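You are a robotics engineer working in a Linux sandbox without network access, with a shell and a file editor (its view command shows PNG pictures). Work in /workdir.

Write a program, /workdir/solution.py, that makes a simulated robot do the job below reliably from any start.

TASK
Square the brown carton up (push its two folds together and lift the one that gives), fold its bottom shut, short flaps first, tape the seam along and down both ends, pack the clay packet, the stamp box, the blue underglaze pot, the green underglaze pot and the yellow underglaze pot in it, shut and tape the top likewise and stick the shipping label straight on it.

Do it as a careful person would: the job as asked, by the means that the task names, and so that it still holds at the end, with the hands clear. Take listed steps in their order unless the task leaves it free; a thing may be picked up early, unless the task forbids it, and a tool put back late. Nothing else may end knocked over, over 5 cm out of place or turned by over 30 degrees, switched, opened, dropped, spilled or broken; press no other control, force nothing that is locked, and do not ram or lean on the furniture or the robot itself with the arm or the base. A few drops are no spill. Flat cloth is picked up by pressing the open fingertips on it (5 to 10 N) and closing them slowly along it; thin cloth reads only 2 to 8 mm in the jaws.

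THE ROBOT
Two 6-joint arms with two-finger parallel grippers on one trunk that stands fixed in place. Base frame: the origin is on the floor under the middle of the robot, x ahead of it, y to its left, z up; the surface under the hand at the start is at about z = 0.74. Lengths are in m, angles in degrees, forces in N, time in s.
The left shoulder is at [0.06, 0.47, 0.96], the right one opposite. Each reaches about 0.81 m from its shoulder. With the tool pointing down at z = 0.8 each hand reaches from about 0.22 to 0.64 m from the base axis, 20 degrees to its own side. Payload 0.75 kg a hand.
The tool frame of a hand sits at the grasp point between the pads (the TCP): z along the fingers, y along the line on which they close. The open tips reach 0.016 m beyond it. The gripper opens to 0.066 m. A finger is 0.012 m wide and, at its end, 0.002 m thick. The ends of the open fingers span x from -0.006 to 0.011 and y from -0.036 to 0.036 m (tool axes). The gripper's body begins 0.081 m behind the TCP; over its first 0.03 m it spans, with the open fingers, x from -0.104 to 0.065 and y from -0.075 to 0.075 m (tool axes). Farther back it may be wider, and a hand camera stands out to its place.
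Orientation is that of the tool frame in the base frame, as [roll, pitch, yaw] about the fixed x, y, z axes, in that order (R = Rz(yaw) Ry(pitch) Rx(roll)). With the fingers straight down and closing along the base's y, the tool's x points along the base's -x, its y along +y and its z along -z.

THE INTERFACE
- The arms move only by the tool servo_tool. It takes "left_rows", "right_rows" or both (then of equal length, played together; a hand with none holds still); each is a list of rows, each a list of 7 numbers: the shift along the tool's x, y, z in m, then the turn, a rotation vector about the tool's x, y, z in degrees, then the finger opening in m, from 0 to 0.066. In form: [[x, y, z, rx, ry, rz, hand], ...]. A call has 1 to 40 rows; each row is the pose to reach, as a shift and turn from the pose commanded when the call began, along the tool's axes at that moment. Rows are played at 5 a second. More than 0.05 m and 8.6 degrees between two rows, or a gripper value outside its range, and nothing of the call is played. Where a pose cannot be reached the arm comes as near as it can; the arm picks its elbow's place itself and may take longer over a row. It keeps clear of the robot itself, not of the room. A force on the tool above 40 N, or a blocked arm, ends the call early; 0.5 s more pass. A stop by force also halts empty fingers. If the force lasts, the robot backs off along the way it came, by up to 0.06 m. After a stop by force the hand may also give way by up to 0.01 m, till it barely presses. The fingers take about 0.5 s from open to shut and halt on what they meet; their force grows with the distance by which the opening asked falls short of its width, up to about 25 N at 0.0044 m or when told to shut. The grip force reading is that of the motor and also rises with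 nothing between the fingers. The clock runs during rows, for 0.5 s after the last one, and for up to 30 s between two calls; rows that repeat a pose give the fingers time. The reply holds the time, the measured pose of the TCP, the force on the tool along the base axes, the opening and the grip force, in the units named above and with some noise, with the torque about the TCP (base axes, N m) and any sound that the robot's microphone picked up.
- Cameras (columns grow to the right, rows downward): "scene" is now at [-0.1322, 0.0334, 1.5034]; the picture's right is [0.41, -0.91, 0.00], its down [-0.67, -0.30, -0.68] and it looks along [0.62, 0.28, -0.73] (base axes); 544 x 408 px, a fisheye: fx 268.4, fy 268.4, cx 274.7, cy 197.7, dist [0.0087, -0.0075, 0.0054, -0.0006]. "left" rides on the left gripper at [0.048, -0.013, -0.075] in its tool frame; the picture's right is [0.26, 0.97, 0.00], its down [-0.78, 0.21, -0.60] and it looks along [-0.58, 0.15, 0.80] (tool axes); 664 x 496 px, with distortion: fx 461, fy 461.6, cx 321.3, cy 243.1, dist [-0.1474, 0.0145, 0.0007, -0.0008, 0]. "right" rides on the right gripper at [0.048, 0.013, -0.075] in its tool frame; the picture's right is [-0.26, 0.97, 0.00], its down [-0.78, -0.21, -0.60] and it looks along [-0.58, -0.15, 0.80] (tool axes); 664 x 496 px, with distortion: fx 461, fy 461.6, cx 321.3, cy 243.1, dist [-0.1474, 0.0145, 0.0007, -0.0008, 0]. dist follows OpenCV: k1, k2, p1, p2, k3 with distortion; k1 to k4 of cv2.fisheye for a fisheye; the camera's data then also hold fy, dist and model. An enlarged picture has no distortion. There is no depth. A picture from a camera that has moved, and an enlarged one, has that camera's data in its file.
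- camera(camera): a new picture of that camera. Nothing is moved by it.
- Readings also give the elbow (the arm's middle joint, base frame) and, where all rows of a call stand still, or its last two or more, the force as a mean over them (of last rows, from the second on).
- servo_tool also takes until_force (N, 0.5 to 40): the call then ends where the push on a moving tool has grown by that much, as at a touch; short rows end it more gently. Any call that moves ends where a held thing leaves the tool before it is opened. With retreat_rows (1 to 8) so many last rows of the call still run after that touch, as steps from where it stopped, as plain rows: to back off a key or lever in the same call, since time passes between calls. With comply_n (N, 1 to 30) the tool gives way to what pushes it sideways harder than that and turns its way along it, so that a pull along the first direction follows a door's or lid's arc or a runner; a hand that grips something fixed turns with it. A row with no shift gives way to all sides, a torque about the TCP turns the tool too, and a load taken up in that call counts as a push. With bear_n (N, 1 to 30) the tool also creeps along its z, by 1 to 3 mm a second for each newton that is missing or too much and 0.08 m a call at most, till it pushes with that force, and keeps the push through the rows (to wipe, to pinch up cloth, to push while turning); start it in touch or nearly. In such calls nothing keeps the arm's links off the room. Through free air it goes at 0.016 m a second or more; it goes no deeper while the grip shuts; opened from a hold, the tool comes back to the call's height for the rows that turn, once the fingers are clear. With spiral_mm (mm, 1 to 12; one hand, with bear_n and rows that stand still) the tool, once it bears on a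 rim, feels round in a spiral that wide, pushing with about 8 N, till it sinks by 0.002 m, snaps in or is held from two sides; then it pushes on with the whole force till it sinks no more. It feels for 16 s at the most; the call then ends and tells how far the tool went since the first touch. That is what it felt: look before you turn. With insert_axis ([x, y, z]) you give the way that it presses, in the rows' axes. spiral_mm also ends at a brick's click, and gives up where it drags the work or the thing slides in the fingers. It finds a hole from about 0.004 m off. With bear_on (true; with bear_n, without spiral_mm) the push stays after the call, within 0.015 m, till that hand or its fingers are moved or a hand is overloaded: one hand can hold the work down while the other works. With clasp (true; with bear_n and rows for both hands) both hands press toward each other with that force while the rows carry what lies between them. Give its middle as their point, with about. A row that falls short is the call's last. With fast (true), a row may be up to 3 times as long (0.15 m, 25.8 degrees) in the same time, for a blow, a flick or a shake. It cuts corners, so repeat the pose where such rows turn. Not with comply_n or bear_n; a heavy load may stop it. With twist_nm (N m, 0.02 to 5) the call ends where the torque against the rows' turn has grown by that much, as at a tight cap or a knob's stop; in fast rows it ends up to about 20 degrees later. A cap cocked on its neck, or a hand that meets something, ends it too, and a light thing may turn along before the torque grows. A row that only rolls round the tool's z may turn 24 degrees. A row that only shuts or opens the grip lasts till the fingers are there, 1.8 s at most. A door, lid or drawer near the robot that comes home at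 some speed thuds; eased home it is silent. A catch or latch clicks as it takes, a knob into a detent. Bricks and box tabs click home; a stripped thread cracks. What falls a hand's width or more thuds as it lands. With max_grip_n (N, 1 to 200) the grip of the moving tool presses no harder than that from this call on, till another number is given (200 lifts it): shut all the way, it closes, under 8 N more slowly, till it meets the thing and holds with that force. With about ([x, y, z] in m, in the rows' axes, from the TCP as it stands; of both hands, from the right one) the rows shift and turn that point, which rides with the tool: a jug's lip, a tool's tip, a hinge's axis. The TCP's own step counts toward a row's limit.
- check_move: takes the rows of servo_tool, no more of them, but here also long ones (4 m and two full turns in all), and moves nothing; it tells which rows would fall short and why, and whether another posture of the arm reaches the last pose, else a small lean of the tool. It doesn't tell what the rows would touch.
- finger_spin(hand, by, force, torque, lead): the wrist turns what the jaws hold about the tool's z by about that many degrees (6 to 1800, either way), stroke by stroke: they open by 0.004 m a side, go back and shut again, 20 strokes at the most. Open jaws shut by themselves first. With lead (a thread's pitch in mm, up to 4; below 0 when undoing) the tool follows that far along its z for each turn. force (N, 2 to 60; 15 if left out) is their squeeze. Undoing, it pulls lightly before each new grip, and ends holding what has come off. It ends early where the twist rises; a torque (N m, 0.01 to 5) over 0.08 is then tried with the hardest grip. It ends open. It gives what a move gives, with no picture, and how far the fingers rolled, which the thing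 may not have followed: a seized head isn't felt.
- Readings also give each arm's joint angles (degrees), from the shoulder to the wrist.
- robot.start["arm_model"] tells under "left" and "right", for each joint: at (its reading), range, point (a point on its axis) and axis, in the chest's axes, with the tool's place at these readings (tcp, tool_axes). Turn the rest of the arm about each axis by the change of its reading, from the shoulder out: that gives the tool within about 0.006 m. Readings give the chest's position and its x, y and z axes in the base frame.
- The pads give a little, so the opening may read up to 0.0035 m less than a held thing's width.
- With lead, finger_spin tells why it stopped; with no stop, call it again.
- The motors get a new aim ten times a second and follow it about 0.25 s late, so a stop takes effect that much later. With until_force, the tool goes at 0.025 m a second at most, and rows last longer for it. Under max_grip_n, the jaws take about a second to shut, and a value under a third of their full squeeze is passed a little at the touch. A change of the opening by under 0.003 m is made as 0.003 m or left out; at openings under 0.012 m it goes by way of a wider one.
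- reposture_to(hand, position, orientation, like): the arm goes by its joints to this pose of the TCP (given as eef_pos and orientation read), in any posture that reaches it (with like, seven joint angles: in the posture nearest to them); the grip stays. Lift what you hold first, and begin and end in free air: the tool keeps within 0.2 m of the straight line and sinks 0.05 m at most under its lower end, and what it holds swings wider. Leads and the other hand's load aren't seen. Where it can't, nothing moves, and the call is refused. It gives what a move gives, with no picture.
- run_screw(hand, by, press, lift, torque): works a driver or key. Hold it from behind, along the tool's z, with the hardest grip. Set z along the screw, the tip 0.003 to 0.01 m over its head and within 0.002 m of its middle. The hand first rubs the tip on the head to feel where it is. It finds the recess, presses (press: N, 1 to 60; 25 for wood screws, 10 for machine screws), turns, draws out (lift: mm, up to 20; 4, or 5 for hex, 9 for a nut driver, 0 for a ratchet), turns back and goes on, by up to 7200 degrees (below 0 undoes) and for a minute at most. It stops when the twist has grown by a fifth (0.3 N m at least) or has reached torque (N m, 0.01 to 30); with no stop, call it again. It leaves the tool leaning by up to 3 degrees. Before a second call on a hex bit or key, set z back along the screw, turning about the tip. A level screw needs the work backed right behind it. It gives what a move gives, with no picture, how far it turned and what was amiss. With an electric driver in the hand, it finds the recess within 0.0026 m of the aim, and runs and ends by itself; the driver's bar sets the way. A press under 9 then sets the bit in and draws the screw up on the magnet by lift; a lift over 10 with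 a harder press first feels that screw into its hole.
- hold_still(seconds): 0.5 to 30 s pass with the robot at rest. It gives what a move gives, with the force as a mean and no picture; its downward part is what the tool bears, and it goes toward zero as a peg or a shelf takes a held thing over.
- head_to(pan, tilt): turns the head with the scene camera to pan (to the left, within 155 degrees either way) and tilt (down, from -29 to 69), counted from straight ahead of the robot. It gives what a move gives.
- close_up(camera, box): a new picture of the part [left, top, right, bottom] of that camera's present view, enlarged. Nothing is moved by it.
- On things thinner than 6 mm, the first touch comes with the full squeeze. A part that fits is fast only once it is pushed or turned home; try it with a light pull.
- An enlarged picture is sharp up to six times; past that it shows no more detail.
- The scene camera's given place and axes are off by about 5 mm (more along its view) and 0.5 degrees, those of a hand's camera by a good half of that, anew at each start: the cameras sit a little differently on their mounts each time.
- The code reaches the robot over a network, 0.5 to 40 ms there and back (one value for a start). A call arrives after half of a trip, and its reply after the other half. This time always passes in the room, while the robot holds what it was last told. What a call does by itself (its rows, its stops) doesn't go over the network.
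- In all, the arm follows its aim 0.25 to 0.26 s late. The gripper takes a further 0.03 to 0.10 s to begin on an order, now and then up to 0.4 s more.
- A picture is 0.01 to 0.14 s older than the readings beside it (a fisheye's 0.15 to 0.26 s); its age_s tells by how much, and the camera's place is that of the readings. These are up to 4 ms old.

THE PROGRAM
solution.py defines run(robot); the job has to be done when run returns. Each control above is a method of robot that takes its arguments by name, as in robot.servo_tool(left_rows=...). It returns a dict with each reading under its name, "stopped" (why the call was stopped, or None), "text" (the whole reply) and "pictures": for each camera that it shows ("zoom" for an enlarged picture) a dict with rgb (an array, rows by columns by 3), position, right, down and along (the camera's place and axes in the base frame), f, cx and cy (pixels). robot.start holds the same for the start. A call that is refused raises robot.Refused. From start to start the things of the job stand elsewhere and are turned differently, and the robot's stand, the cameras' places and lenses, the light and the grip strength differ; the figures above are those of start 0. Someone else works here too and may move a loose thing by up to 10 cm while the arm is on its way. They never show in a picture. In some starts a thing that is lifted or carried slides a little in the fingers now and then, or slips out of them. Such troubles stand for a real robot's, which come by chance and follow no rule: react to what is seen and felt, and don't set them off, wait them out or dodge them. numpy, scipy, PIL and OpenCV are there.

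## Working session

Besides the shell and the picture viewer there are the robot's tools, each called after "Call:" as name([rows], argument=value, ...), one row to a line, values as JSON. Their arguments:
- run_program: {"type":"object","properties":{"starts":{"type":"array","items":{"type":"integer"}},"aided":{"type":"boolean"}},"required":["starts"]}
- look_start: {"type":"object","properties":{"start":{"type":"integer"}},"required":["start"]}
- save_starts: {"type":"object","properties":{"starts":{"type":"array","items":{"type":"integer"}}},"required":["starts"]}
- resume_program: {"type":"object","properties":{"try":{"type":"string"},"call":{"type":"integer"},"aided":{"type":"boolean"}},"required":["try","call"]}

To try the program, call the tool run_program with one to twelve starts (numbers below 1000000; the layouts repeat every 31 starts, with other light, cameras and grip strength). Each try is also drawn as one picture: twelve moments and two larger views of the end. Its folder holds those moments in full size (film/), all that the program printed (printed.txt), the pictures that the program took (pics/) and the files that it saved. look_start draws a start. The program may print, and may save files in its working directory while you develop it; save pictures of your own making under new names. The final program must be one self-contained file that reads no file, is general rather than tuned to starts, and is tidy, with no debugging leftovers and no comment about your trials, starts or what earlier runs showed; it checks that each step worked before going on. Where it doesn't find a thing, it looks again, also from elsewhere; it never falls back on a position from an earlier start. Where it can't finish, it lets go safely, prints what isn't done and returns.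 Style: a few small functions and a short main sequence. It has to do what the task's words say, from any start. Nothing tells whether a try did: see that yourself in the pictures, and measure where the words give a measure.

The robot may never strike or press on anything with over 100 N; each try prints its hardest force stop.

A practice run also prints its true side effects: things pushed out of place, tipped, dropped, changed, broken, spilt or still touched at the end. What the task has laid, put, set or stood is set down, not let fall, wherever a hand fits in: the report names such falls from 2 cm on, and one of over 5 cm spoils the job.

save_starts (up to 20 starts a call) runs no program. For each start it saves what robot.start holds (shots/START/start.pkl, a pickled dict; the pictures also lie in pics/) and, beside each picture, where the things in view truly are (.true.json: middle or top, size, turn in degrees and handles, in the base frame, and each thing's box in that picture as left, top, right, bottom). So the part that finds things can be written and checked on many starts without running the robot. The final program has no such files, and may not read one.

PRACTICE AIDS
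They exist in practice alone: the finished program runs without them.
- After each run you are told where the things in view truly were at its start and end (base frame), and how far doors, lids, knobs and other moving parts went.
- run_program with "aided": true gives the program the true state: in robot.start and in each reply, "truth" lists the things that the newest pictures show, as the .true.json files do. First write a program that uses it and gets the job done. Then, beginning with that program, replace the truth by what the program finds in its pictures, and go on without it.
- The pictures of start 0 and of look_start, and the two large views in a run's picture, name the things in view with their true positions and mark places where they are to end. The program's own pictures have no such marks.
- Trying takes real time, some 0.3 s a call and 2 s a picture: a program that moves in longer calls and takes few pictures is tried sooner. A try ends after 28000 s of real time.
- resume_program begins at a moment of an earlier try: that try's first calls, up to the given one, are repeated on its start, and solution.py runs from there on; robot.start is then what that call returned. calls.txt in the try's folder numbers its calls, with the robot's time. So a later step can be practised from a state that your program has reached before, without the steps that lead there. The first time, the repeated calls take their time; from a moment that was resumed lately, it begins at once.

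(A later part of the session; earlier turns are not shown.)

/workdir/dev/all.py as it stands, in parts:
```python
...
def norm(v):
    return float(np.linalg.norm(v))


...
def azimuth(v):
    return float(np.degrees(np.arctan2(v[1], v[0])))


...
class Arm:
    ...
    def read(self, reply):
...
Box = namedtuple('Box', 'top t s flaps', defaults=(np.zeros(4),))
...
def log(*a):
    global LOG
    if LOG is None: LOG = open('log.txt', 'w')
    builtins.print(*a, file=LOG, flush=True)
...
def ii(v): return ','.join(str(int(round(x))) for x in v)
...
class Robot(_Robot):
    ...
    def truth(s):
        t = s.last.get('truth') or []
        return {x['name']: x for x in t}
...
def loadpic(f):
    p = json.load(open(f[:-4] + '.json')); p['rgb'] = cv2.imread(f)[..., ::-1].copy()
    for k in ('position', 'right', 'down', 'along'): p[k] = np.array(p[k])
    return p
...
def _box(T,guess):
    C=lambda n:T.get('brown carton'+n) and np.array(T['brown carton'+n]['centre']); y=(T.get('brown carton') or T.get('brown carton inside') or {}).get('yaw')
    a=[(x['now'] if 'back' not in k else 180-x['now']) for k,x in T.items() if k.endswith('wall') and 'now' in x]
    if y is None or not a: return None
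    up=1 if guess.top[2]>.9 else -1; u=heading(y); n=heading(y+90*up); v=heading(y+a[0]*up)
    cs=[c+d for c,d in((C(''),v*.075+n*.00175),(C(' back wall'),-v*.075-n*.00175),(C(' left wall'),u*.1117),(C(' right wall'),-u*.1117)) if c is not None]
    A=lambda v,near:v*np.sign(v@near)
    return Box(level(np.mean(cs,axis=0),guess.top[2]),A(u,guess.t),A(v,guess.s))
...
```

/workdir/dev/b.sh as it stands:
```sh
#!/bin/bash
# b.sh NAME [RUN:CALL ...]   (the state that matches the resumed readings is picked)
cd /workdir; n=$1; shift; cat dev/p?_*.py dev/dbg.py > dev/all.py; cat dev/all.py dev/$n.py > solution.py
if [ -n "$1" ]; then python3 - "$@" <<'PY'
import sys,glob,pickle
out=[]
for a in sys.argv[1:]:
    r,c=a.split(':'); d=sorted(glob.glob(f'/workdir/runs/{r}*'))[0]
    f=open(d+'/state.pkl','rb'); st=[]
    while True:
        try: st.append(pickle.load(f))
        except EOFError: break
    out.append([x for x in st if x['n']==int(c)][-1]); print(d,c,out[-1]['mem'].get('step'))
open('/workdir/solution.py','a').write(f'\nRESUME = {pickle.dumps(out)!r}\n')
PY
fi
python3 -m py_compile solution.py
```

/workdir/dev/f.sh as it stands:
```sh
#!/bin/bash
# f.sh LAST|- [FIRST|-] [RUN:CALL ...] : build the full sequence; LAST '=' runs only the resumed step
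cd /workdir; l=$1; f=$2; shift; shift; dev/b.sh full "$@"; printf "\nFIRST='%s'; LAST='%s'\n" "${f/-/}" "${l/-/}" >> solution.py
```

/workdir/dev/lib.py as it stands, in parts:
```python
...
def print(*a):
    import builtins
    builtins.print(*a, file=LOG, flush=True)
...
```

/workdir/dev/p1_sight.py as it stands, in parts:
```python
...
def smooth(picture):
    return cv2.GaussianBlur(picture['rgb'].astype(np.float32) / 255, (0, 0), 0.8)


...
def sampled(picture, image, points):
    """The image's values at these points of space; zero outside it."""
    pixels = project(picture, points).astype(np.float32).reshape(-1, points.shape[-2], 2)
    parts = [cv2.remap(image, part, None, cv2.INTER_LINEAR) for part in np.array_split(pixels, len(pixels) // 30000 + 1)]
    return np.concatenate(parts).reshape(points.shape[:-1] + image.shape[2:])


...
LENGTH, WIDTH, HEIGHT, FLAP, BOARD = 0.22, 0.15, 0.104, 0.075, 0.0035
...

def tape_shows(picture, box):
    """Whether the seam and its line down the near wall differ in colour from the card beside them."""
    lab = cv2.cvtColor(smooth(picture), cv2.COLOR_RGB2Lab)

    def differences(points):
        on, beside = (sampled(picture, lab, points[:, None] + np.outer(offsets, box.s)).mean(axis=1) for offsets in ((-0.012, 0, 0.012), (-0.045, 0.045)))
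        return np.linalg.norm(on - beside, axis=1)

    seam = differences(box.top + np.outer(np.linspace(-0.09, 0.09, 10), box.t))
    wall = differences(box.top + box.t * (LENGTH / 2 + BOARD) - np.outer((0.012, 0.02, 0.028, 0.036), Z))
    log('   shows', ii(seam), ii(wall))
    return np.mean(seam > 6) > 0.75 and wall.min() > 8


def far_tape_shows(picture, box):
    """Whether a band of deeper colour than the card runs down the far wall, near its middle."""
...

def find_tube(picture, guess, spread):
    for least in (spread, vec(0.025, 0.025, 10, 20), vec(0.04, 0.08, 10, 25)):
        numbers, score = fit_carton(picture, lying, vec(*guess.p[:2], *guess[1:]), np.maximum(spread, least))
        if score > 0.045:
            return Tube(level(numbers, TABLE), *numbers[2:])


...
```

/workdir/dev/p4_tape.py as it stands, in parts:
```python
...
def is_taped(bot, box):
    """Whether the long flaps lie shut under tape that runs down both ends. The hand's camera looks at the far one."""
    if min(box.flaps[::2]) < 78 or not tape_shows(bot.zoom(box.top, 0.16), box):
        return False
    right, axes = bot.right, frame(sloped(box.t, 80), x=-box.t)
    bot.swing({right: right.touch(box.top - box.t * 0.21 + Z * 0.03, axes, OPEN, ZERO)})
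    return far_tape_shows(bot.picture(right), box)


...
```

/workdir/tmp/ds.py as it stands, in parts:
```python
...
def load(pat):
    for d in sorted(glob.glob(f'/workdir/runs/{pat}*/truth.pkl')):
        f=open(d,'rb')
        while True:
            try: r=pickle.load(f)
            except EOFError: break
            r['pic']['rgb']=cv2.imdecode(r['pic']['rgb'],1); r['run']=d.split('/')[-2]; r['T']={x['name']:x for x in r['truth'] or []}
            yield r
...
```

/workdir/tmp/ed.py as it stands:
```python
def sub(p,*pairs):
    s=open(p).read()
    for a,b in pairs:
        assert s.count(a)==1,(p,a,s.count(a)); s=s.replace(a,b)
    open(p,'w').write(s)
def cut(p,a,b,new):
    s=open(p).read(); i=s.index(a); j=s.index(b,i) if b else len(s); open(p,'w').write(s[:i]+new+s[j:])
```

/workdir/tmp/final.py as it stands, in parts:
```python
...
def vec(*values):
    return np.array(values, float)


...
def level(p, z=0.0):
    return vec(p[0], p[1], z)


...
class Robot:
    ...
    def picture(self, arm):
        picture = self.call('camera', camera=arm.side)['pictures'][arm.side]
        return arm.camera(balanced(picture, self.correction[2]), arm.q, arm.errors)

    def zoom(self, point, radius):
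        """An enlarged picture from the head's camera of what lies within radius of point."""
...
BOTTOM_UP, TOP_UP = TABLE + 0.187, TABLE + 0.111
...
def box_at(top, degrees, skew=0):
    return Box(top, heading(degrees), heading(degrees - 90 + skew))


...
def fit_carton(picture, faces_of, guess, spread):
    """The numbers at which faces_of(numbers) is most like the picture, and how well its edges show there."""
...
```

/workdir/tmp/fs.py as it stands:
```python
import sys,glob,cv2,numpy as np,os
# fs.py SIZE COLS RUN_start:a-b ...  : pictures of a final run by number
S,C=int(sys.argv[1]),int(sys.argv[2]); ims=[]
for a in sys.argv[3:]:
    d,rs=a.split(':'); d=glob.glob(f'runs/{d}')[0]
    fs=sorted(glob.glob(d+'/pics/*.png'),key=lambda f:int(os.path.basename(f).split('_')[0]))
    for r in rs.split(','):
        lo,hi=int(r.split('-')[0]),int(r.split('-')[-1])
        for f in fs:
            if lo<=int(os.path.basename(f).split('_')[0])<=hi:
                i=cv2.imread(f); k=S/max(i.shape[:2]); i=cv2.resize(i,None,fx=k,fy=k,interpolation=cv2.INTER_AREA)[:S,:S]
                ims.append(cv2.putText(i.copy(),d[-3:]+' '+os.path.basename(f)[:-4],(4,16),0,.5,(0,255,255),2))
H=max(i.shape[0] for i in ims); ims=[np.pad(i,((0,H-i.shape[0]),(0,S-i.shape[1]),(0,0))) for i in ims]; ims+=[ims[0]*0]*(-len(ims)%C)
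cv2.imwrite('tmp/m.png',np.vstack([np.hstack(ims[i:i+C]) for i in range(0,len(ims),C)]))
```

View /workdir/tmp/m.png

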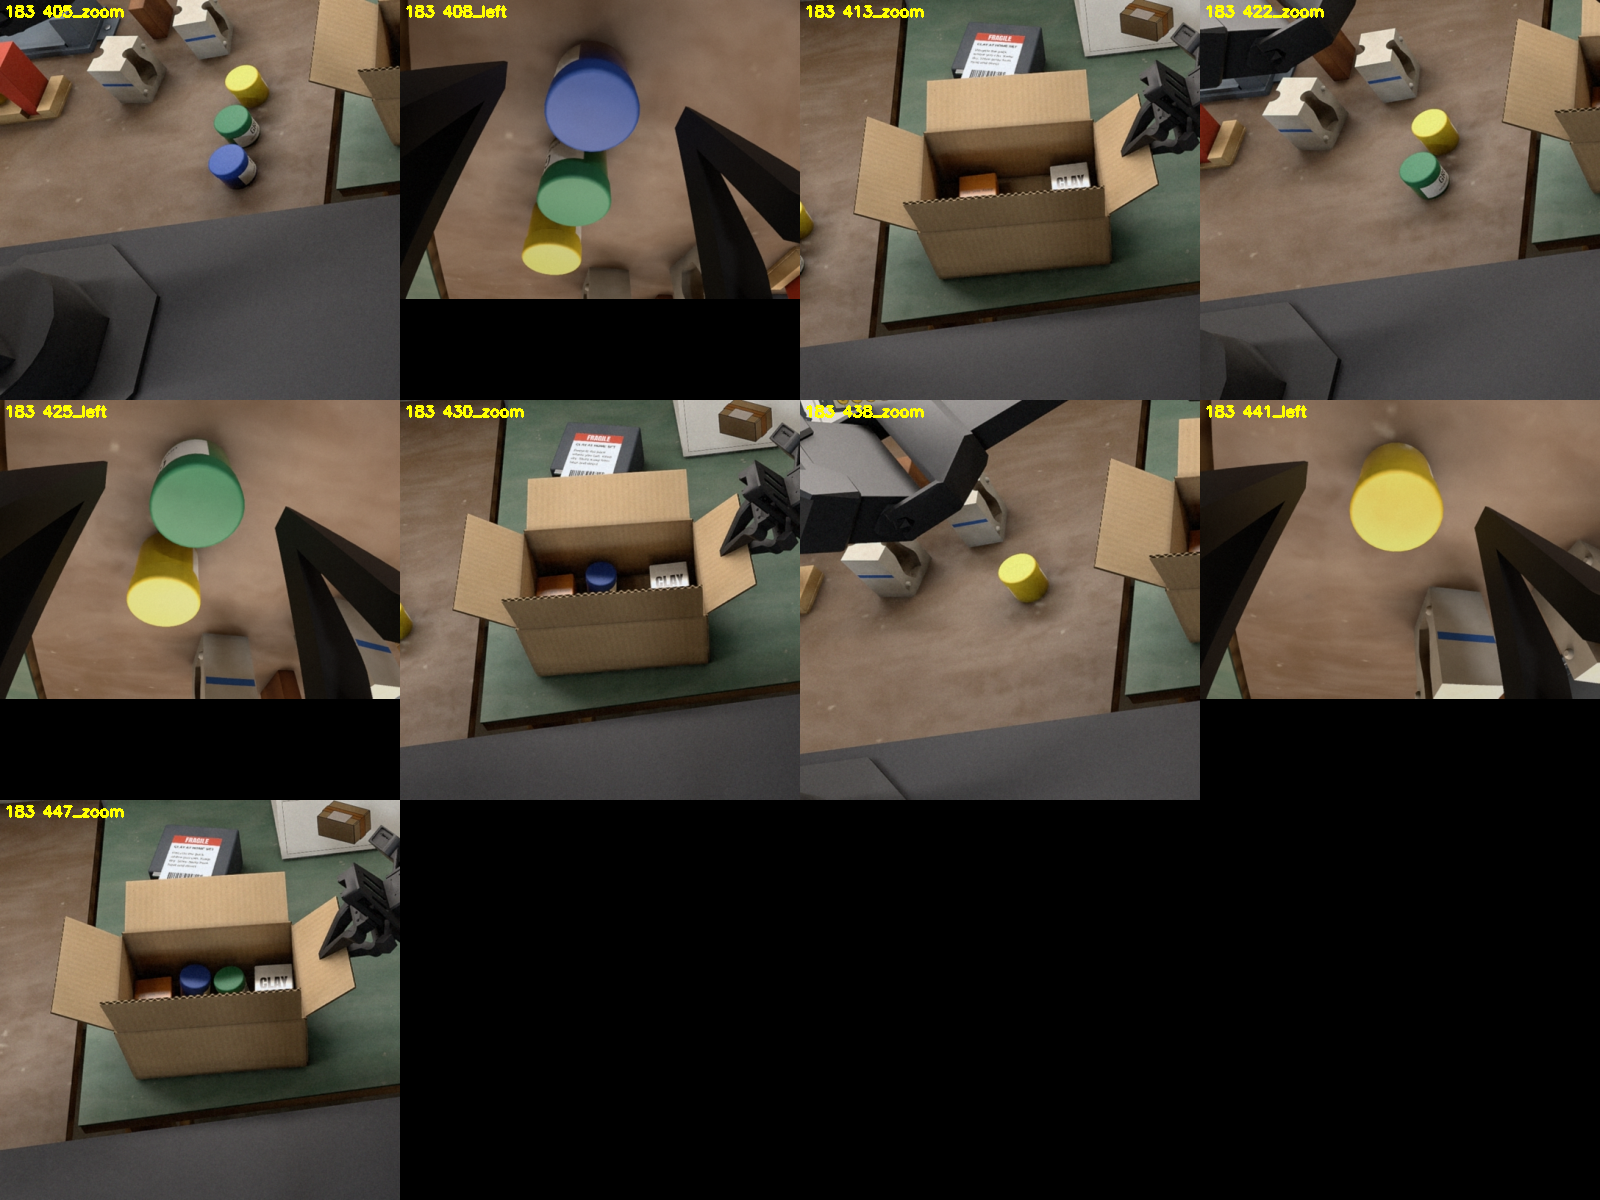

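```bash
cd /workdir && python3 tmp/fs.py 520 3 173_start183:458-490; sed -n '/^def pack(/,/^def pack_all/p' dev/p5_items.py; sed -n '/^def pack_all/,$p' dev/p5_items.py | head -30; grep -n "SLOTS\|PLACES" dev/p5_items.py; awk '$1>=442 && $1<=458' runs/173_start183/calls.txt | cut -c1-170
```

```text
def pack(bot, bench, name):
    left, height = bot.left, TOP_UP + 0.12
    bench.see_good(name)
    _, offset = pick(bot, bench, name, [left], height)
    kind = bench.goods[name].kind
    for aside in ((0, 0), (0.012, -0.008), (-0.012, -0.008)):
        box = bench.see_box(LAID_OUT, -50, free=())
        path = [level(box.top + offset * 0.8 + box.t * t + box.s * s, TABLE + 0.01 + kind.grasp) for t, s in PACKING[name]]
        path[0] += box.t * aside[0] + box.s * aside[1]
        travel(bot, left, Way(path[0], frame(-Z, x=-box.s)), height)
        if reach_in(bot, path):
            return set_down(bot, left, kind, path[-1], height)
    if left.p[2] > TOP_UP - 0.02:
        raise Failure(f'the {name} does not go into the carton')
    bot.move({left: Way(left.p)})
    let_go(bot, left, kind.width + 0.008, height)


def pack_all(bot, bench):
def pack_all(bot, bench):
    """The left hand packs, while the right one holds the carton by a flap."""
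    for name, _ in product(PACKING, range(4)):
        try:
            if name in bench.goods:
                pack(bot, bench, name)
                del bench.goods[name]
        except Dropped:
            if clearance(level(bot.left.p, TABLE), [Block(bench.box.top, azimuth(bench.box.t), LENGTH, WIDTH, HEIGHT)]) < -0.01:
                let_go(bot, bot.left, bench.goods.pop(name).kind.width, TOP_UP + 0.12)
            else:
                look_for_dropped(bot, bench, name)
        except Blocked:
            bot.back_off(bot.left)
    if bench.goods:
        raise Failure('the goods keep slipping')
    let_go_of_short_flaps(bot, [bot.right], bench.box, 50)
442 948.2 s servo_tool
443 950.4 s servo_tool
444 952.9 s servo_tool
445 953.8 s servo_tool
446 956.3 s servo_tool
447 956.3 s close_up
448 957.9 s close_up
449 963.8 s servo_tool
450 964.9 s servo_tool
451 967.9 s servo_tool
452 971.6 s servo_tool
453 974.7 s servo_tool
454 976.0 s servo_tool
455 977.7 s servo_tool
456 978.4 s servo_tool
457 985.4 s servo_tool
458 986.1 s servo_tool
```

View /workdir/tmp/m.png

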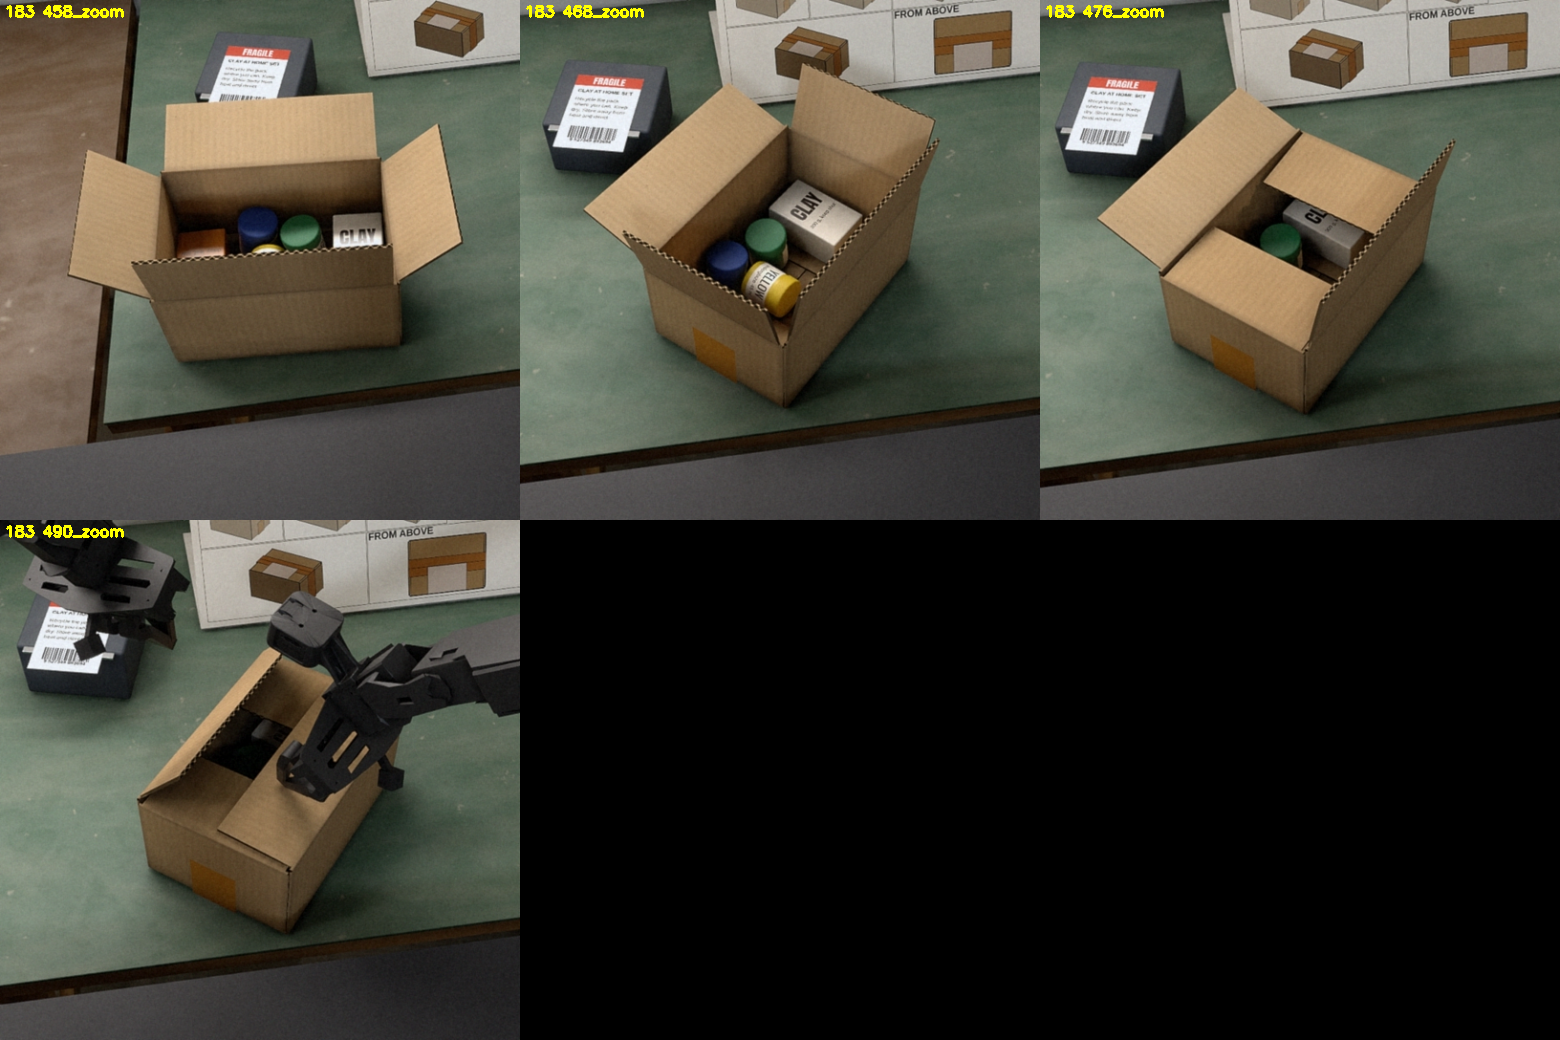

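```bash
cd /workdir && grep -n "^PACKING" -A8 dev/p5_items.py; sed -n '/^def reach_in/,/^def pack(/p' dev/p5_items.py; sed -n '/^def set_down/,/^$/p' dev/p*.py; sed -n '/^def let_go(/,/^$/p' dev/p*.py;  sed -n '/^def travel(/,/^$/p' dev/p*.py; ls runs/173_start183; ls runs/173_start183/film; sed -n '/^def standing_pot/,/^GOODS/p' dev/p1_sight.py; grep -n "^LENGTH" dev/p*.py
```

```text
9:PACKING = {'clay packet': [(-0.042, 0.014)],
10-           'stamp box': [(0.03, 0.016), (-0.029, 0.016), (0.05, 0.016)],
11-           'blue pot': [(-0.014, 0.016), (0.033, 0.016), (0.025, 0.049)],
12-           'green pot': [(-0.016, 0.005), (-0.033, 0.014), (-0.027, 0.032)],
13-           'yellow pot': [(0.018, 0)]}
14-
15-# Points on the outside of the open hand (tool axes): the fingers, the rail and the two cameras.
16-HAND_POINTS = np.array([(x, y * side, z) for side in (1, -1) for x, y, z in (
17-    (0, 0.036, 0.016), (0, 0.046, -0.012), (0, 0.056, -0.04), (0.02, 0.075, -0.07), (-0.02, 0.075, -0.07),
def reach_in(bot, path):
    """Lower the left hand's load at the first point, if it can, and take it along path; higher, if it catches."""
    left = bot.left
    if not bot.gets_through({left: Way(path[0] + Z * 0.07)}, 0.12):
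        return False
    left.trim()
    if not bot.gets_through({left: Way(path[0] + Z * 0.013)}, 0.05) or left.p[2] > path[0][2] + 0.025:
        log('   on top', left)
        return False
    for up in (0.02, 0.028):
        bot.gets_through({left: [Way(point + Z * up) for point in path for _ in range(3)]}, 0.05)
        log('   in', left)
        if norm((left.p - path[-1])[:2]) < 0.014:
            break
    return True


def pack(bot, bench, name):
def set_down(bot, arm, kind, point, height):
    for _ in range(3):
        if bot.gets_through({arm: Way(point - Z * 0.002)}, 0.04, until_force=14) or arm.p[2] < point[2] + 0.013:
            break
    log('   down', arm)
    let_go(bot, arm, kind.width + 0.008, height)

def let_go(bot, arm, opening, height):
    arm.hold(0, ZERO, ZERO)
    bot.move({arm: [Way(grip=opening)] * 3}, max_grip_n=200)
    bot.fly({arm: arm.touch(level(arm.goal.p, height) + arm.goal.R @ Z * TIP, arm.goal.R, None, ZERO)}, 0.12)

def travel(bot, arm, way, height):
    """Up to that height, and on it to over way."""
    if arm.goal.p[2] < height - 0.005:
        bot.fly({arm: arm.touch(level(arm.goal.p, height) + arm.goal.R @ Z * TIP, arm.goal.R)})
    bot.swing({arm: way._replace(p=level(way.p, height))})

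calls.txt
film
film.png
pics
printed.txt
solution.py
00_0s.png
01_42s.png
02_108s.png
03_153s.png
04_213s.png
05_298s.png
06_377s.png
07_519s.png
08_716s.png
09_887s.png
10_1038s.png
11_1161s.png
def standing_pot(colour):
    return Kind(0.042, 0.042, 0.046, 0.038, 0.8, colour, disc(0.021, Z * (TABLE + 0.046)))


def lying_pot(colour):
    """Its sides at the height of its axis, and the rims of its ends."""
    ends = [Z * (TABLE + 0.021) + Y * y for y in (-0.023, 0.023)]
    rim = [(X * cos(a) + Z * sin(a)) * 0.021 for a in range(0, 361, 30)]
    shape = joined(*(line(ends[0] + rim[k], ends[1] + rim[k], 8) for k in (0, 6)),
                   *(line(end + a, end + b, 1, unit(a + b), Y * np.sign(end[1])) for end in ends for a, b in zip(rim, rim[1:])))
    return Kind(0.042, 0.046, 0.042, 0.03, 0.8, colour, shape._replace(body=np.array([end * (1, 0.88, 1) + point for end in ends for point in rim[1:6]])))


GOODS = {'stamp box': [packet(0.05, 0.075, 0.032, 0.6, 'orange')], 'clay packet': [packet(0.052, 0.085, 0.038, 3, 'pale')],
dev/p1_sight.py:188:LENGTH, WIDTH, HEIGHT, FLAP, BOARD = 0.22, 0.15, 0.104, 0.075, 0.0035
```

```bash
cd /workdir && python3 tmp/fv.py 173 266 p
```

```text
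(no output)
```

View /workdir/tmp/m.png

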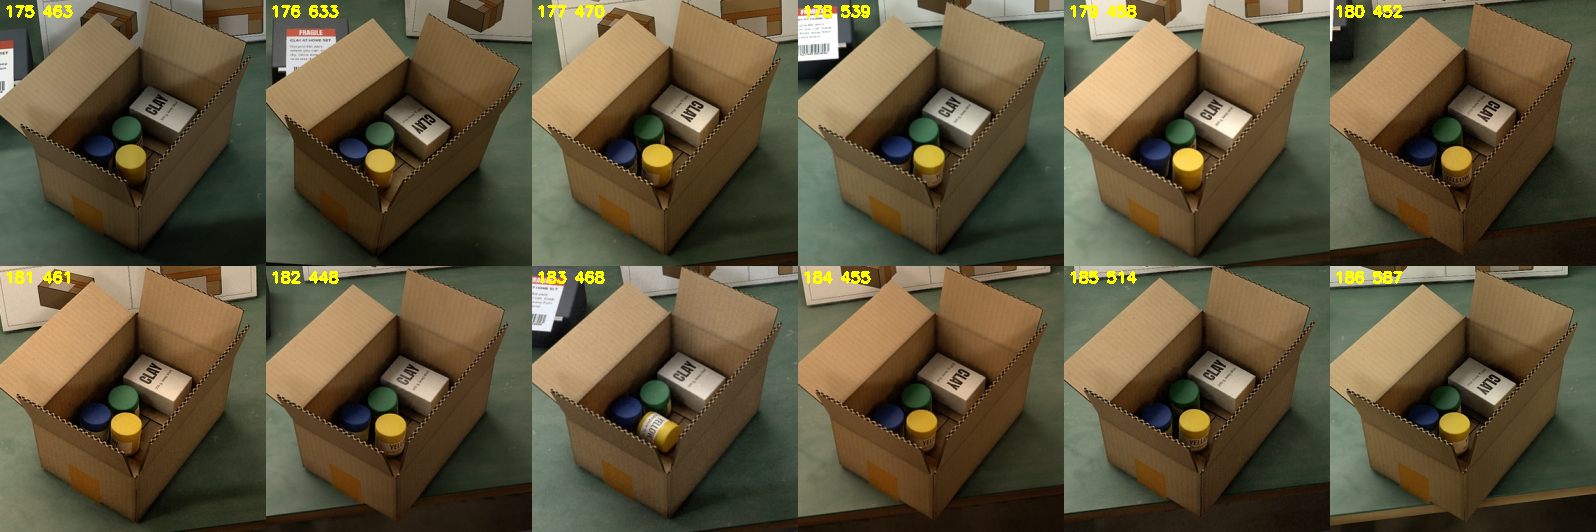

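```bash
cd /workdir && cat > tmp/pk.py <<'E'
import sys,glob,re,os; sys.path.insert(0,'dev'); import all as A; from all import *
from all import _box
rows=[]
for f in sorted(glob.glob('runs/*/truth.pkl')+glob.glob('runs/*/*/truth.pkl'),key=lambda f:int(f.split('/')[1].split('_')[0])):
    d='/'.join(f.split('/')[:2])
    if int(f.split('/')[1].split('_')[0])<125: continue
    try: src=open(d+'/solution.py').read()
    except: continue
    if "'yellow pot': [(0.018, 0)]" not in src or "(0.025, 0.049)" not in src: continue
    before=after=None
    with open(f,'rb') as h:
        while True:
            try: r=pickle.load(h)
            except Exception: break
            if not r['truth'] or not r['tag'] or r['tag'][0]!='box': continue
            T={x['name']:x for x in r['truth']}; g=Box(*r['tag'][1])
            if g.top[2]>.9: continue
            b=_box(T,g)
            if not b: continue
            P={}
            for c in ('blue','green','yellow'):
                t=T.get(c+' underglaze pot')
                if t:
                    q=(np.array(t['centre'])-b.top)@np.column_stack([b.t,b.s])
                    if abs(q[0])<.11 and abs(q[1])<.075 and t['centre'][2]<.82: P[c]=(*(q*1000),t.get('tilt',0) or 0)
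            if 'blue' in P and 'green' in P and 'yellow' not in P and abs(azimuth(b.t)-90)<15 and norm(r['arms'][0][0][:2]-[.3,.47])>.05 and r['arms'][0][2]<.05: before=P
            if len(P)==3 and after is None: after=P
    if before and after: rows.append((d[5:],before['blue'],before['green'],after['yellow'],after['blue']))
print(len(rows))
a=np.array([np.concatenate(r[1:]) for r in rows]); print('blue t s tilt | green | yellow | blue after')
for p in (0,5,50,95,100): print(p,np.percentile(a,p,axis=0).round())
gap=np.hypot(a[:,0]-a[:,6],a[:,1]-a[:,7])-42; gg=np.hypot(a[:,3]-a[:,6],a[:,4]-a[:,7])-42
print('gap blue',np.percentile(gap,[0,5,25,50,100]).round(),'green',np.percentile(gg,[0,5,25,50,100]).round(), 'tipped',[r[0] for r in rows if r[3][2]>20])
E
timeout 500 python3 tmp/pk.py; grep -n "^LAID_OUT" dev/p*.py
```

```text
64
blue t s tilt | green | yellow | blue after
0 [ 27.  43.   0. -27.  30.   0.  14.  -3.   0.  30.  43.   0.]
5 [ 32.  44.   0. -22.  33.   6.  15.  -1.   0.  32.  44.   0.]
50 [ 37.  47.   8. -19.  40.   7.  19.   4.   7.  36.  48.   9.]
95 [ 42.  52.  14. -15.  46.   8.  21.   9.   7.  42.  54.  14.]
100 [ 42.  55.  14. -12.  49.  40.  24.  14.  88.  42.  55.  14.]
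gap blue [-6.  1.  3.  5. 12.] green [-0.  4.  8. 10. 17.] tipped ['153_start160']
dev/p3_flaps.py:6:LAID_OUT = (-62, -13)
```

```bash
cd /workdir && cat > tmp/e.py <<'E'
exec(open('tmp/ed.py').read())
cut('dev/p1_sight.py','def tape_shows(picture, box):','def find_tube(', '''def tape_runs_along(picture, box):
    """Whether the seam differs in colour from the card beside it."""
    lab = cv2.cvtColor(smooth(picture), cv2.COLOR_RGB2Lab)
    seam = box.top + np.outer(np.linspace(-0.09, 0.09, 10), box.t)
    on, beside = (sampled(picture, lab, seam[:, None] + np.outer(offsets, box.s)).mean(axis=1) for offsets in ((-0.012, 0, 0.012), (-0.045, 0.045)))
    return np.mean(np.linalg.norm(on - beside, axis=1) > 6) > 0.75


def tape_runs_down(picture, box, outward):
    """Whether a band of deeper colour than the card runs down the end wall that faces outward, near its middle."""
    saturation = cv2.cvtColor(smooth(picture), cv2.COLOR_RGB2HSV)[..., 1]
    middle = box.top + outward * (LENGTH / 2 + BOARD) - np.outer((0.015, 0.025, 0.0355), Z)
    across = sampled(picture, saturation, middle[:, None] + np.outer(np.linspace(-0.048, 0.048, 9), box.s))
    deeper = across[:, 3:6] - np.maximum(across[:, :3], across[:, 6:])
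    log('   down', ii(deeper.min(axis=0) * 100))
    return deeper.min(axis=0).max() > 0.1


''')
sub('dev/p4_tape.py',('''    if min(box.flaps[::2]) < 78 or not tape_shows(bot.zoom(box.top, 0.16), box):
        return False
''','''    picture = bot.zoom(box.top, 0.16)
    if min(box.flaps[::2]) < 78 or not tape_runs_along(picture, box) or not tape_runs_down(picture, box, box.t):
        return False
'''),('far_tape_shows(bot.picture(right), box)','tape_runs_down(bot.picture(right), box, -box.t)'))
sub('dev/p5_items.py',("'yellow pot': [(0.018, 0)]","'yellow pot': [(0.014, -0.005)]"))
E
python3 tmp/e.py && grep -n "tape_shows" dev/p*.py; python3 dev/final.py; diff solution.py dev/old/final_r173.py; python3 -m pyflakes solution.py 2>&1 | head
```

```text
-----
GUN_ON_ITS_BACK = outline(SIDE_PLATE, 10)._replace(body=np.array([(0, 0, 0.77), (0.025, 0, 0.77),
                                                                  (0.13, -0.05, 0.793), (0.15, -0.05, 0.793)]))
undefined set() unused set()
2337 lines; over 120: 0 over 140: 0 functions 242
905,906c905,906
< def tape_runs_along(picture, box):
<     """Whether the seam differs in colour from the card beside it."""
---
> def tape_shows(picture, box):
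>     """Whether the seam and its line down the near wall differ in colour from the card beside them."""
908,911d907
<     seam = box.top + np.outer(np.linspace(-0.09, 0.09, 10), box.t)
<     on, beside = (sampled(picture, lab, seam[:, None] + np.outer(offsets, box.s)).mean(axis=1)
<                   for offsets in ((-0.012, 0, 0.012), (-0.045, 0.045)))
<     return np.mean(np.linalg.norm(on - beside, axis=1) > 6) > 0.75
912a909,916
>     def differences(points):
>         on, beside = (sampled(picture, lab, points[:, None] + np.outer(offsets, box.s)).mean(axis=1)
>                       for offsets in ((-0.012, 0, 0.012), (-0.045, 0.045)))
>         return np.linalg.norm(on - beside, axis=1)
> 
>     seam = differences(box.top + np.outer(np.linspace(-0.09, 0.09, 10), box.t))
>     wall = differences(box.top + box.t * (LENGTH / 2 + BOARD) - np.outer((0.012, 0.02, 0.028, 0.036), Z))
>     return np.mean(seam > 6) > 0.75 and wall.min() > 8
914,915c918,920
< def tape_runs_down(picture, box, outward):
<     """Whether a band of deeper colour than the card runs down the end wall that faces outward, near its middle."""
---
> 
> def far_tape_shows(picture, box):
>     """Whether a band of deeper colour than the card runs down the far wall, near its middle."""
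917c922
<     middle = box.top + outward * (LENGTH / 2 + BOARD) - np.outer((0.015, 0.025, 0.0355), Z)
---
>     middle = box.top - box.t * (LENGTH / 2 + BOARD) - np.outer((0.015, 0.025, 0.035), Z)
1939,1940c1944
<     picture = bot.zoom(box.top, 0.16)
<     if min(box.flaps[::2]) < 78 or not tape_runs_along(picture, box) or not tape_runs_down(picture, box, box.t):
---
>     if min(box.flaps[::2]) < 78 or not tape_shows(bot.zoom(box.top, 0.16), box):
1944c1948
<     return tape_runs_down(bot.picture(right), box, -box.t)
---
>     return far_tape_shows(bot.picture(right), box)
1968c1972
<            'yellow pot': [(0.014, -0.005)]}
---
>            'yellow pot': [(0.018, 0)]}
python3.13: No module named pyflakes
```

```bash
cd /workdir && dev/f.sh - - >/dev/null 2>&1; cp solution.py tmp/devbuild.py; python3 dev/final.py >/dev/null; cat > tmp/tc.py <<'E'
import sys,glob,os; sys.path.insert(0,'tmp'); import devbuild as A; from devbuild import *
got=[]; A.log=lambda *a: got.append(a[1]) if 'down' in a[0] else None
for d in sorted(glob.glob('runs/173_*')):
    ns={int(os.path.basename(f).split('_')[0]):f for f in glob.glob(d+'/pics/*_zoom.png')}
    L=max(int(os.path.basename(f).split('_')[0]) for f in glob.glob(d+'/pics/*_left.png') if True)
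    res=[]
    for n in sorted(ns):
        if n<230 or n-1 not in ns or n-3 not in ns: continue
        p,q=loadpic(ns[n]),loadpic(ns[n-1])
        best=None
        for z in (BOTTOM_UP,TOP_UP):
            dd=p['along']+p['right']*(272-p['cx'])/p['f']+p['down']*(272-p['cy'])/p['f']
            top=p['position']+dd*(z-p['position'][2])/dd[2]
            g=box_at(top,138)._replace(flaps=np.ones(4)*90)
            num,sc=fit_carton(q,partial(standing,z),vec(*top[:2],138,0,90,90,90,90),vec(.025,.025,10,5,8,8,8,8))
            if best is None or sc>best[0]: best=(sc,box_at(level(num,z),*num[2:4]))
        b=best[1]; res.append((n,int(tape_runs_along(p,b)),int(tape_runs_down(p,b,b.t)),got[-1]))
    print(d[-3:],res)
E
timeout 500 python3 tmp/tc.py; grep -c "log(" solution.py
```

```text
175 [(308, 1, 1, '14,31,2')]
176 [(313, 1, 1, '12,17,-6'), (390, 1, 1, '3,17,18'), (466, 1, 1, '4,17,18')]
177 [(315, 1, 1, '3,28,26')]
178 [(385, 1, 1, '28,35,-1')]
179 [(294, 1, 1, '19,28,2')]
180 [(297, 1, 1, '12,25,1')]
181 [(306, 1, 1, '3,25,21')]
182 [(293, 1, 1, '16,29,1')]
183 [(312, 1, 1, '20,31,5')]
184 [(300, 1, 1, '22,25,-1')]
185 [(257, 1, 0, '-1,-1,-2'), (360, 1, 1, '21,29,1')]
186 [(267, 1, 0, '-1,0,-1'), (333, 1, 0, '-1,-1,-1'), (434, 1, 1, '9,27,12')]
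1
```

```bash
cd /workdir && grep -n "log(" solution.py; cp solution.py dev/old/final_r174.py; mkdir -p dev/old/r174 && cp dev/p?_*.py dev/old/r174/; python3 -c "import ast;ast.parse(open('solution.py').read())"
```

```text
491:        purity = np.log(smooth(picture)[..., 1] + 0.05) - np.log(smooth(picture)[..., 0] + 0.05)
```

Call:
run_program(starts=[187,188,189,190,191,192,193,194,195,196,197,198])

```text
start 187: the program ran to its end; ended at 288 s after 156 calls; force stops 10, the hardest at 50 N; side effects: none; picture: runs/174_start187/film.png
truly, at the start (base frame, m): brown carton middle [0.4, -0.123, 0.742], turned -75.0 degrees; clay packet middle [0.319, 0.255, 0.759], turned 60.0 degrees; brown carton inside top [0.352, -0.136, 0.818], turned -75.0 degrees; stamp box middle [0.437, 0.167, 0.756], turned -42.0 degrees; blue underglaze pot middle [0.304, 0.118, 0.763], turned -109.0 degrees; green underglaze pot middle [0.544, 0.303, 0.763], turned -123.0 degrees; yellow underglaze pot middle [0.596, -0.082, 0.763], turned 82.0 degrees; shipping label middle [0.561, 0.172, 0.815], turned -121.0 degrees; brown carton left bottom flap middle [0.304, -0.113, 0.748], turned to 0.0 degrees (shut 90.0, open 0.0); brown carton front bottom flap middle [0.31, -0.148, 0.742], turned to 0.0 degrees (shut 90.0, open 0.0); brown carton left wall middle [0.391, -0.089, 0.748], turned to 2.0 degrees (shut 90.0, open 0.0); red wedge middle [0.425, 0.736, 0.797], turned -90.0 degrees; slip funnel middle [0.425, 0.787, 0.769], turned -90.0 degrees; brown carton left top flap middle [0.478, -0.066, 0.748], turned to 0.0 degrees (shut 90.0, open 0.0); slip funnel middle [0.425, 0.833, 0.769], turned -90.0 degrees; middle mould piece middle [0.435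, 0.614, 0.779], turned -98.0 degrees
truly, at the end (base frame, m): clay packet middle [0.275, 0.541, 0.759], turned 90.0 degrees; brown carton inside top [0.352, -0.136, 0.818], turned -75.0 degrees; stamp box middle [0.501, 0.231, 0.756], turned -46.0 degrees; blue underglaze pot middle [0.276, 0.45, 0.763], turned -109.0 degrees; green underglaze pot middle [0.544, 0.303, 0.763], turned -123.0 degrees; yellow underglaze pot middle [0.596, -0.082, 0.763], turned 82.0 degrees; shipping label middle [0.562, 0.171, 0.815], turned -121.0 degrees; middle mould piece middle [0.435, 0.614, 0.779], turned -98.0 degrees; middle mould piece middle [0.5, 0.529, 0.779], turned -85.0 degrees; brown carton right bottom flap middle [0.362, -0.325, 0.744], turned to -0.0 degrees (shut 90.0, open 0.0); brown carton back bottom flap middle [0.349, -0.293, 0.751], turned to 0.0 degrees (shut 90.0, open 0.0); red tape gun middle [0.5, -0.441, 0.769], turned 14.0 degrees; red wedge middle [0.425, 0.736, 0.797], turned -90.0 degrees; brown carton back wall middle [0.44, -0.268, 0.751], turned to 178.0 degrees (shut 90.0, open 0.0); pressure block middle [0.545, 0.615, 0.775], turned -86.0 degrees
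truly, parts that move: brown carton left bottom flap turns from 90 (shut) to 0 (open) degrees: 0 at the start, 0 to 0 on the way, 0 at the end; brown carton front bottom flap turns from 90 (shut) to 0 (open) degrees: 0 at the start, 0 to 0 on the way, 0 at the end; brown carton left wall turns from 90 (shut) to 0 (open) degrees: 2 at the start, 2 to 2 on the way, 2 at the end; brown carton left top flap turns from 90 (shut) to 0 (open) degrees: 0 at the start, 0 to 0 on the way, 0 at the end; brown carton back bottom flap turns from 90 (shut) to 0 (open) degrees: 0 at the start, 0 to 0 on the way, 0 at the end; brown carton back wall turns from 90 (shut) to 0 (open) degrees: 178 at the start, 178 to 178 on the way, 178 at the end; brown carton front top flap turns from 90 (shut) to 0 (open) degrees: 0 at the start, 0 to 0 on the way, 0 at the end; brown carton back top flap turns from 90 (shut) to 0 (open) degrees: 0 at the start, 0 to 0 on the way, 0 at the end
Stopped: the goods cannot be stood aside. Not done: make room on the table; square the carton up; stand it bottom up; spread the long bottom flaps; fold the short bottom flaps; shut and tape the bottom; turn the carton over; bend the top flaps out; pack the goods; raise the top flaps; fold the short top flaps; shut and tape the top; stick the label on.

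start 188: the program ran to its end; ended at 1283 s after 608 calls; force stops 0; side effects: none; picture: runs/174_start188/film.png
truly, at the start (base frame, m): brown carton middle [0.48, -0.156, 0.742], turned -82.0 degrees; clay packet middle [0.501, 0.221, 0.759], turned 177.0 degrees; brown carton inside top [0.431, -0.163, 0.818], turned -82.0 degrees; stamp box middle [0.509, 0.056, 0.756], turned -89.0 degrees; blue underglaze pot middle [0.349, 0.126, 0.763], turned -142.0 degrees; green underglaze pot middle [0.418, 0.014, 0.763], turned -58.0 degrees; yellow underglaze pot middle [0.426, 0.182, 0.763], turned 85.0 degrees; shipping label middle [0.616, 0.2, 0.815], turned -93.0 degrees; brown carton left bottom flap middle [0.387, -0.134, 0.748], turned to 0.0 degrees (shut 90.0, open 0.0); brown carton front bottom flap middle [0.388, -0.169, 0.742], turned to 0.0 degrees (shut 90.0, open 0.0); brown carton left wall middle [0.476, -0.121, 0.748], turned to 2.0 degrees (shut 90.0, open 0.0); brown carton back bottom flap middle [0.408, -0.317, 0.751], turned to 0.0 degrees (shut 90.0, open 0.0); brown carton left top flap middle [0.565, -0.109, 0.748], turned to 0.0 degrees (shut 90.0, open 0.0); brown carton front top flap middle [0.573, -0.143, 0.742], turned to 0.0 degrees (shut 90.0, open 0.0); brown carton back wall middle [0.501, -0.304, 0.751], turned to 178.0 degrees (shut 90.0, open 0.0); brown carton back top flap middle [0.594, -0.292, 0.751], turned to 0.0 degrees (shut 90.0, open 0.0)
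truly, at the end (base frame, m): brown carton middle [0.429, -0.04, 0.797], turned -40.0 degrees; yellow underglaze pot middle [0.37, -0.092, 0.766], turned 136.0 degrees; shipping label middle [0.404, -0.082, 0.855], turned -130.0 degrees; middle mould piece middle [0.485, 0.563, 0.779], turned -98.0 degrees; middle mould piece middle [0.55, 0.478, 0.779], turned -85.0 degrees; red wedge middle [0.475, 0.686, 0.797], turned -90.0 degrees; brown carton back top flap middle [0.36, -0.133, 0.853], turned to 90.3 degrees (shut 90.0, open 0.0); brown carton back wall middle [0.336, -0.162, 0.797], turned to 92.5 degrees (shut 90.0, open 0.0); brown carton right top flap middle [0.438, -0.149, 0.849], turned to 90.7 degrees (shut 90.0, open 0.0); pressure block middle [0.595, 0.565, 0.775], turned -86.0 degrees; slip funnel middle [0.475, 0.737, 0.769], turned -90.0 degrees; brown carton right wall middle [0.469, -0.172, 0.797], turned to 87.5 degrees (shut 90.0, open 0.0)
truly, parts that move: brown carton left bottom flap turns from 90 (shut) to 0 (open) degrees: 0 at the start, -2 to 156 on the way, 89.7 at the end; brown carton front bottom flap turns from 90 (shut) to 0 (open) degrees: 0 at the start, -29 to 90.5 on the way, 90 at the end; brown carton left wall turns from 90 (shut) to 0 (open) degrees: 2 at the start, 2 to 135 on the way, 87.5 at the end; brown carton back bottom flap turns from 90 (shut) to 0 (open) degrees: 0 at the start, -32.5 to 90.5 on the way, 90 at the end; brown carton left top flap turns from 90 (shut) to 0 (open) degrees: 0 at the start, -84.9 to 155.7 on the way, 93.7 at the end; brown carton front top flap turns from 90 (shut) to 0 (open) degrees: 0 at the start, -122.7 to 90.4 on the way, 90.4 at the end; brown carton back wall turns from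 90 (shut) to 0 (open) degrees: 178 at the start, 45 to 178 on the way, 92.5 at the end; brown carton back top flap turns from 90 (shut) to 0 (open) degrees: 0 at the start, -30.5 to 90.4 on the way, 90.3 at the end

start 189: the program ran to its end; ended at 1180 s after 548 calls; force stops 0; side effects: none; picture: runs/174_start189/film.png
truly, at the start (base frame, m): brown carton middle [0.361, -0.134, 0.742], turned -11.0 degrees; clay packet middle [0.554, 0.242, 0.759], turned -22.0 degrees; brown carton inside top [0.351, -0.183, 0.818], turned -11.0 degrees; stamp box middle [0.425, 0.062, 0.756], turned -95.0 degrees; blue underglaze pot middle [0.548, 0.125, 0.763], turned 167.0 degrees; green underglaze pot middle [0.381, 0.168, 0.763], turned 168.0 degrees; yellow underglaze pot middle [0.31, 0.076, 0.763], turned -85.0 degrees; shipping label middle [0.629, 0.1, 0.815], turned -88.0 degrees; brown carton left wall middle [0.326, -0.127, 0.748], turned to 2.0 degrees (shut 90.0, open 0.0); brown carton left top flap middle [0.344, -0.039, 0.748], turned to 0.0 degrees (shut 90.0, open 0.0); brown carton front top flap middle [0.379, -0.042, 0.742], turned to 0.0 degrees (shut 90.0, open 0.0); brown carton left bottom flap middle [0.309, -0.216, 0.748], turned to 0.0 degrees (shut 90.0, open 0.0); brown carton front bottom flap middle [0.343, -0.226, 0.742], turned to 0.0 degrees (shut 90.0, open 0.0); brown carton back wall middle [0.508, -0.163, 0.751], turned to 178.0 degrees (shut 90.0, open 0.0); brown carton back top flap middle [0.526, -0.071, 0.751], turned to 0.0 degrees (shut 90.0, open 0.0); brown carton back bottom flap middle [0.49, -0.255, 0.751], turned to 0.0 degrees (shut 90.0, open 0.0)
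truly, at the end (base frame, m): brown carton middle [0.432, -0.045, 0.797], turned -39.0 degrees; yellow underglaze pot middle [0.372, -0.1, 0.766], turned -29.0 degrees; shipping label middle [0.405, -0.087, 0.855], turned -130.0 degrees; middle mould piece middle [0.435, 0.613, 0.779], turned -98.0 degrees; middle mould piece middle [0.5, 0.528, 0.779], turned -85.0 degrees; red wedge middle [0.425, 0.736, 0.797], turned -90.0 degrees; pressure block middle [0.545, 0.615, 0.775], turned -86.0 degrees; brown carton back top flap middle [0.364, -0.139, 0.853], turned to 90.3 degrees (shut 90.0, open 0.0); red tape gun middle [0.537, -0.519, 0.769], turned 9.0 degrees; brown carton back wall middle [0.34, -0.168, 0.797], turned to 92.5 degrees (shut 90.0, open 0.0); brown carton right top flap middle [0.442, -0.155, 0.849], turned to 90.8 degrees (shut 90.0, open 0.0); brown carton right wall middle [0.472, -0.178, 0.797], turned to 87.5 degrees (shut 90.0, open 0.0)
truly, parts that move: brown carton left wall turns from 90 (shut) to 0 (open) degrees: 2 at the start, 2 to 135 on the way, 87.5 at the end; brown carton left top flap turns from 90 (shut) to 0 (open) degrees: 0 at the start, -85 to 156.2 on the way, 94.2 at the end; brown carton front top flap turns from 90 (shut) to 0 (open) degrees: 0 at the start, -123.3 to 90.4 on the way, 90.4 at the end; brown carton left bottom flap turns from 90 (shut) to 0 (open) degrees: 0 at the start, -2.5 to 154.5 on the way, 89.7 at the end; brown carton front bottom flap turns from 90 (shut) to 0 (open) degrees: 0 at the start, -31.7 to 90.4 on the way, 90 at the end; brown carton back wall turns from 90 (shut) to 0 (open) degrees: 178 at the start, 45 to 178 on the way, 92.5 at the end; brown carton back top flap turns from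 90 (shut) to 0 (open) degrees: 0 at the start, -32.6 to 90.4 on the way, 90.3 at the end; brown carton back bottom flap turns from 90 (shut) to 0 (open) degrees: 0 at the start, -34.8 to 90.5 on the way, 90 at the end

start 190: the program ran to its end; ended at 1141 s after 532 calls; force stops 0; side effects: none; picture: runs/174_start190/film.png
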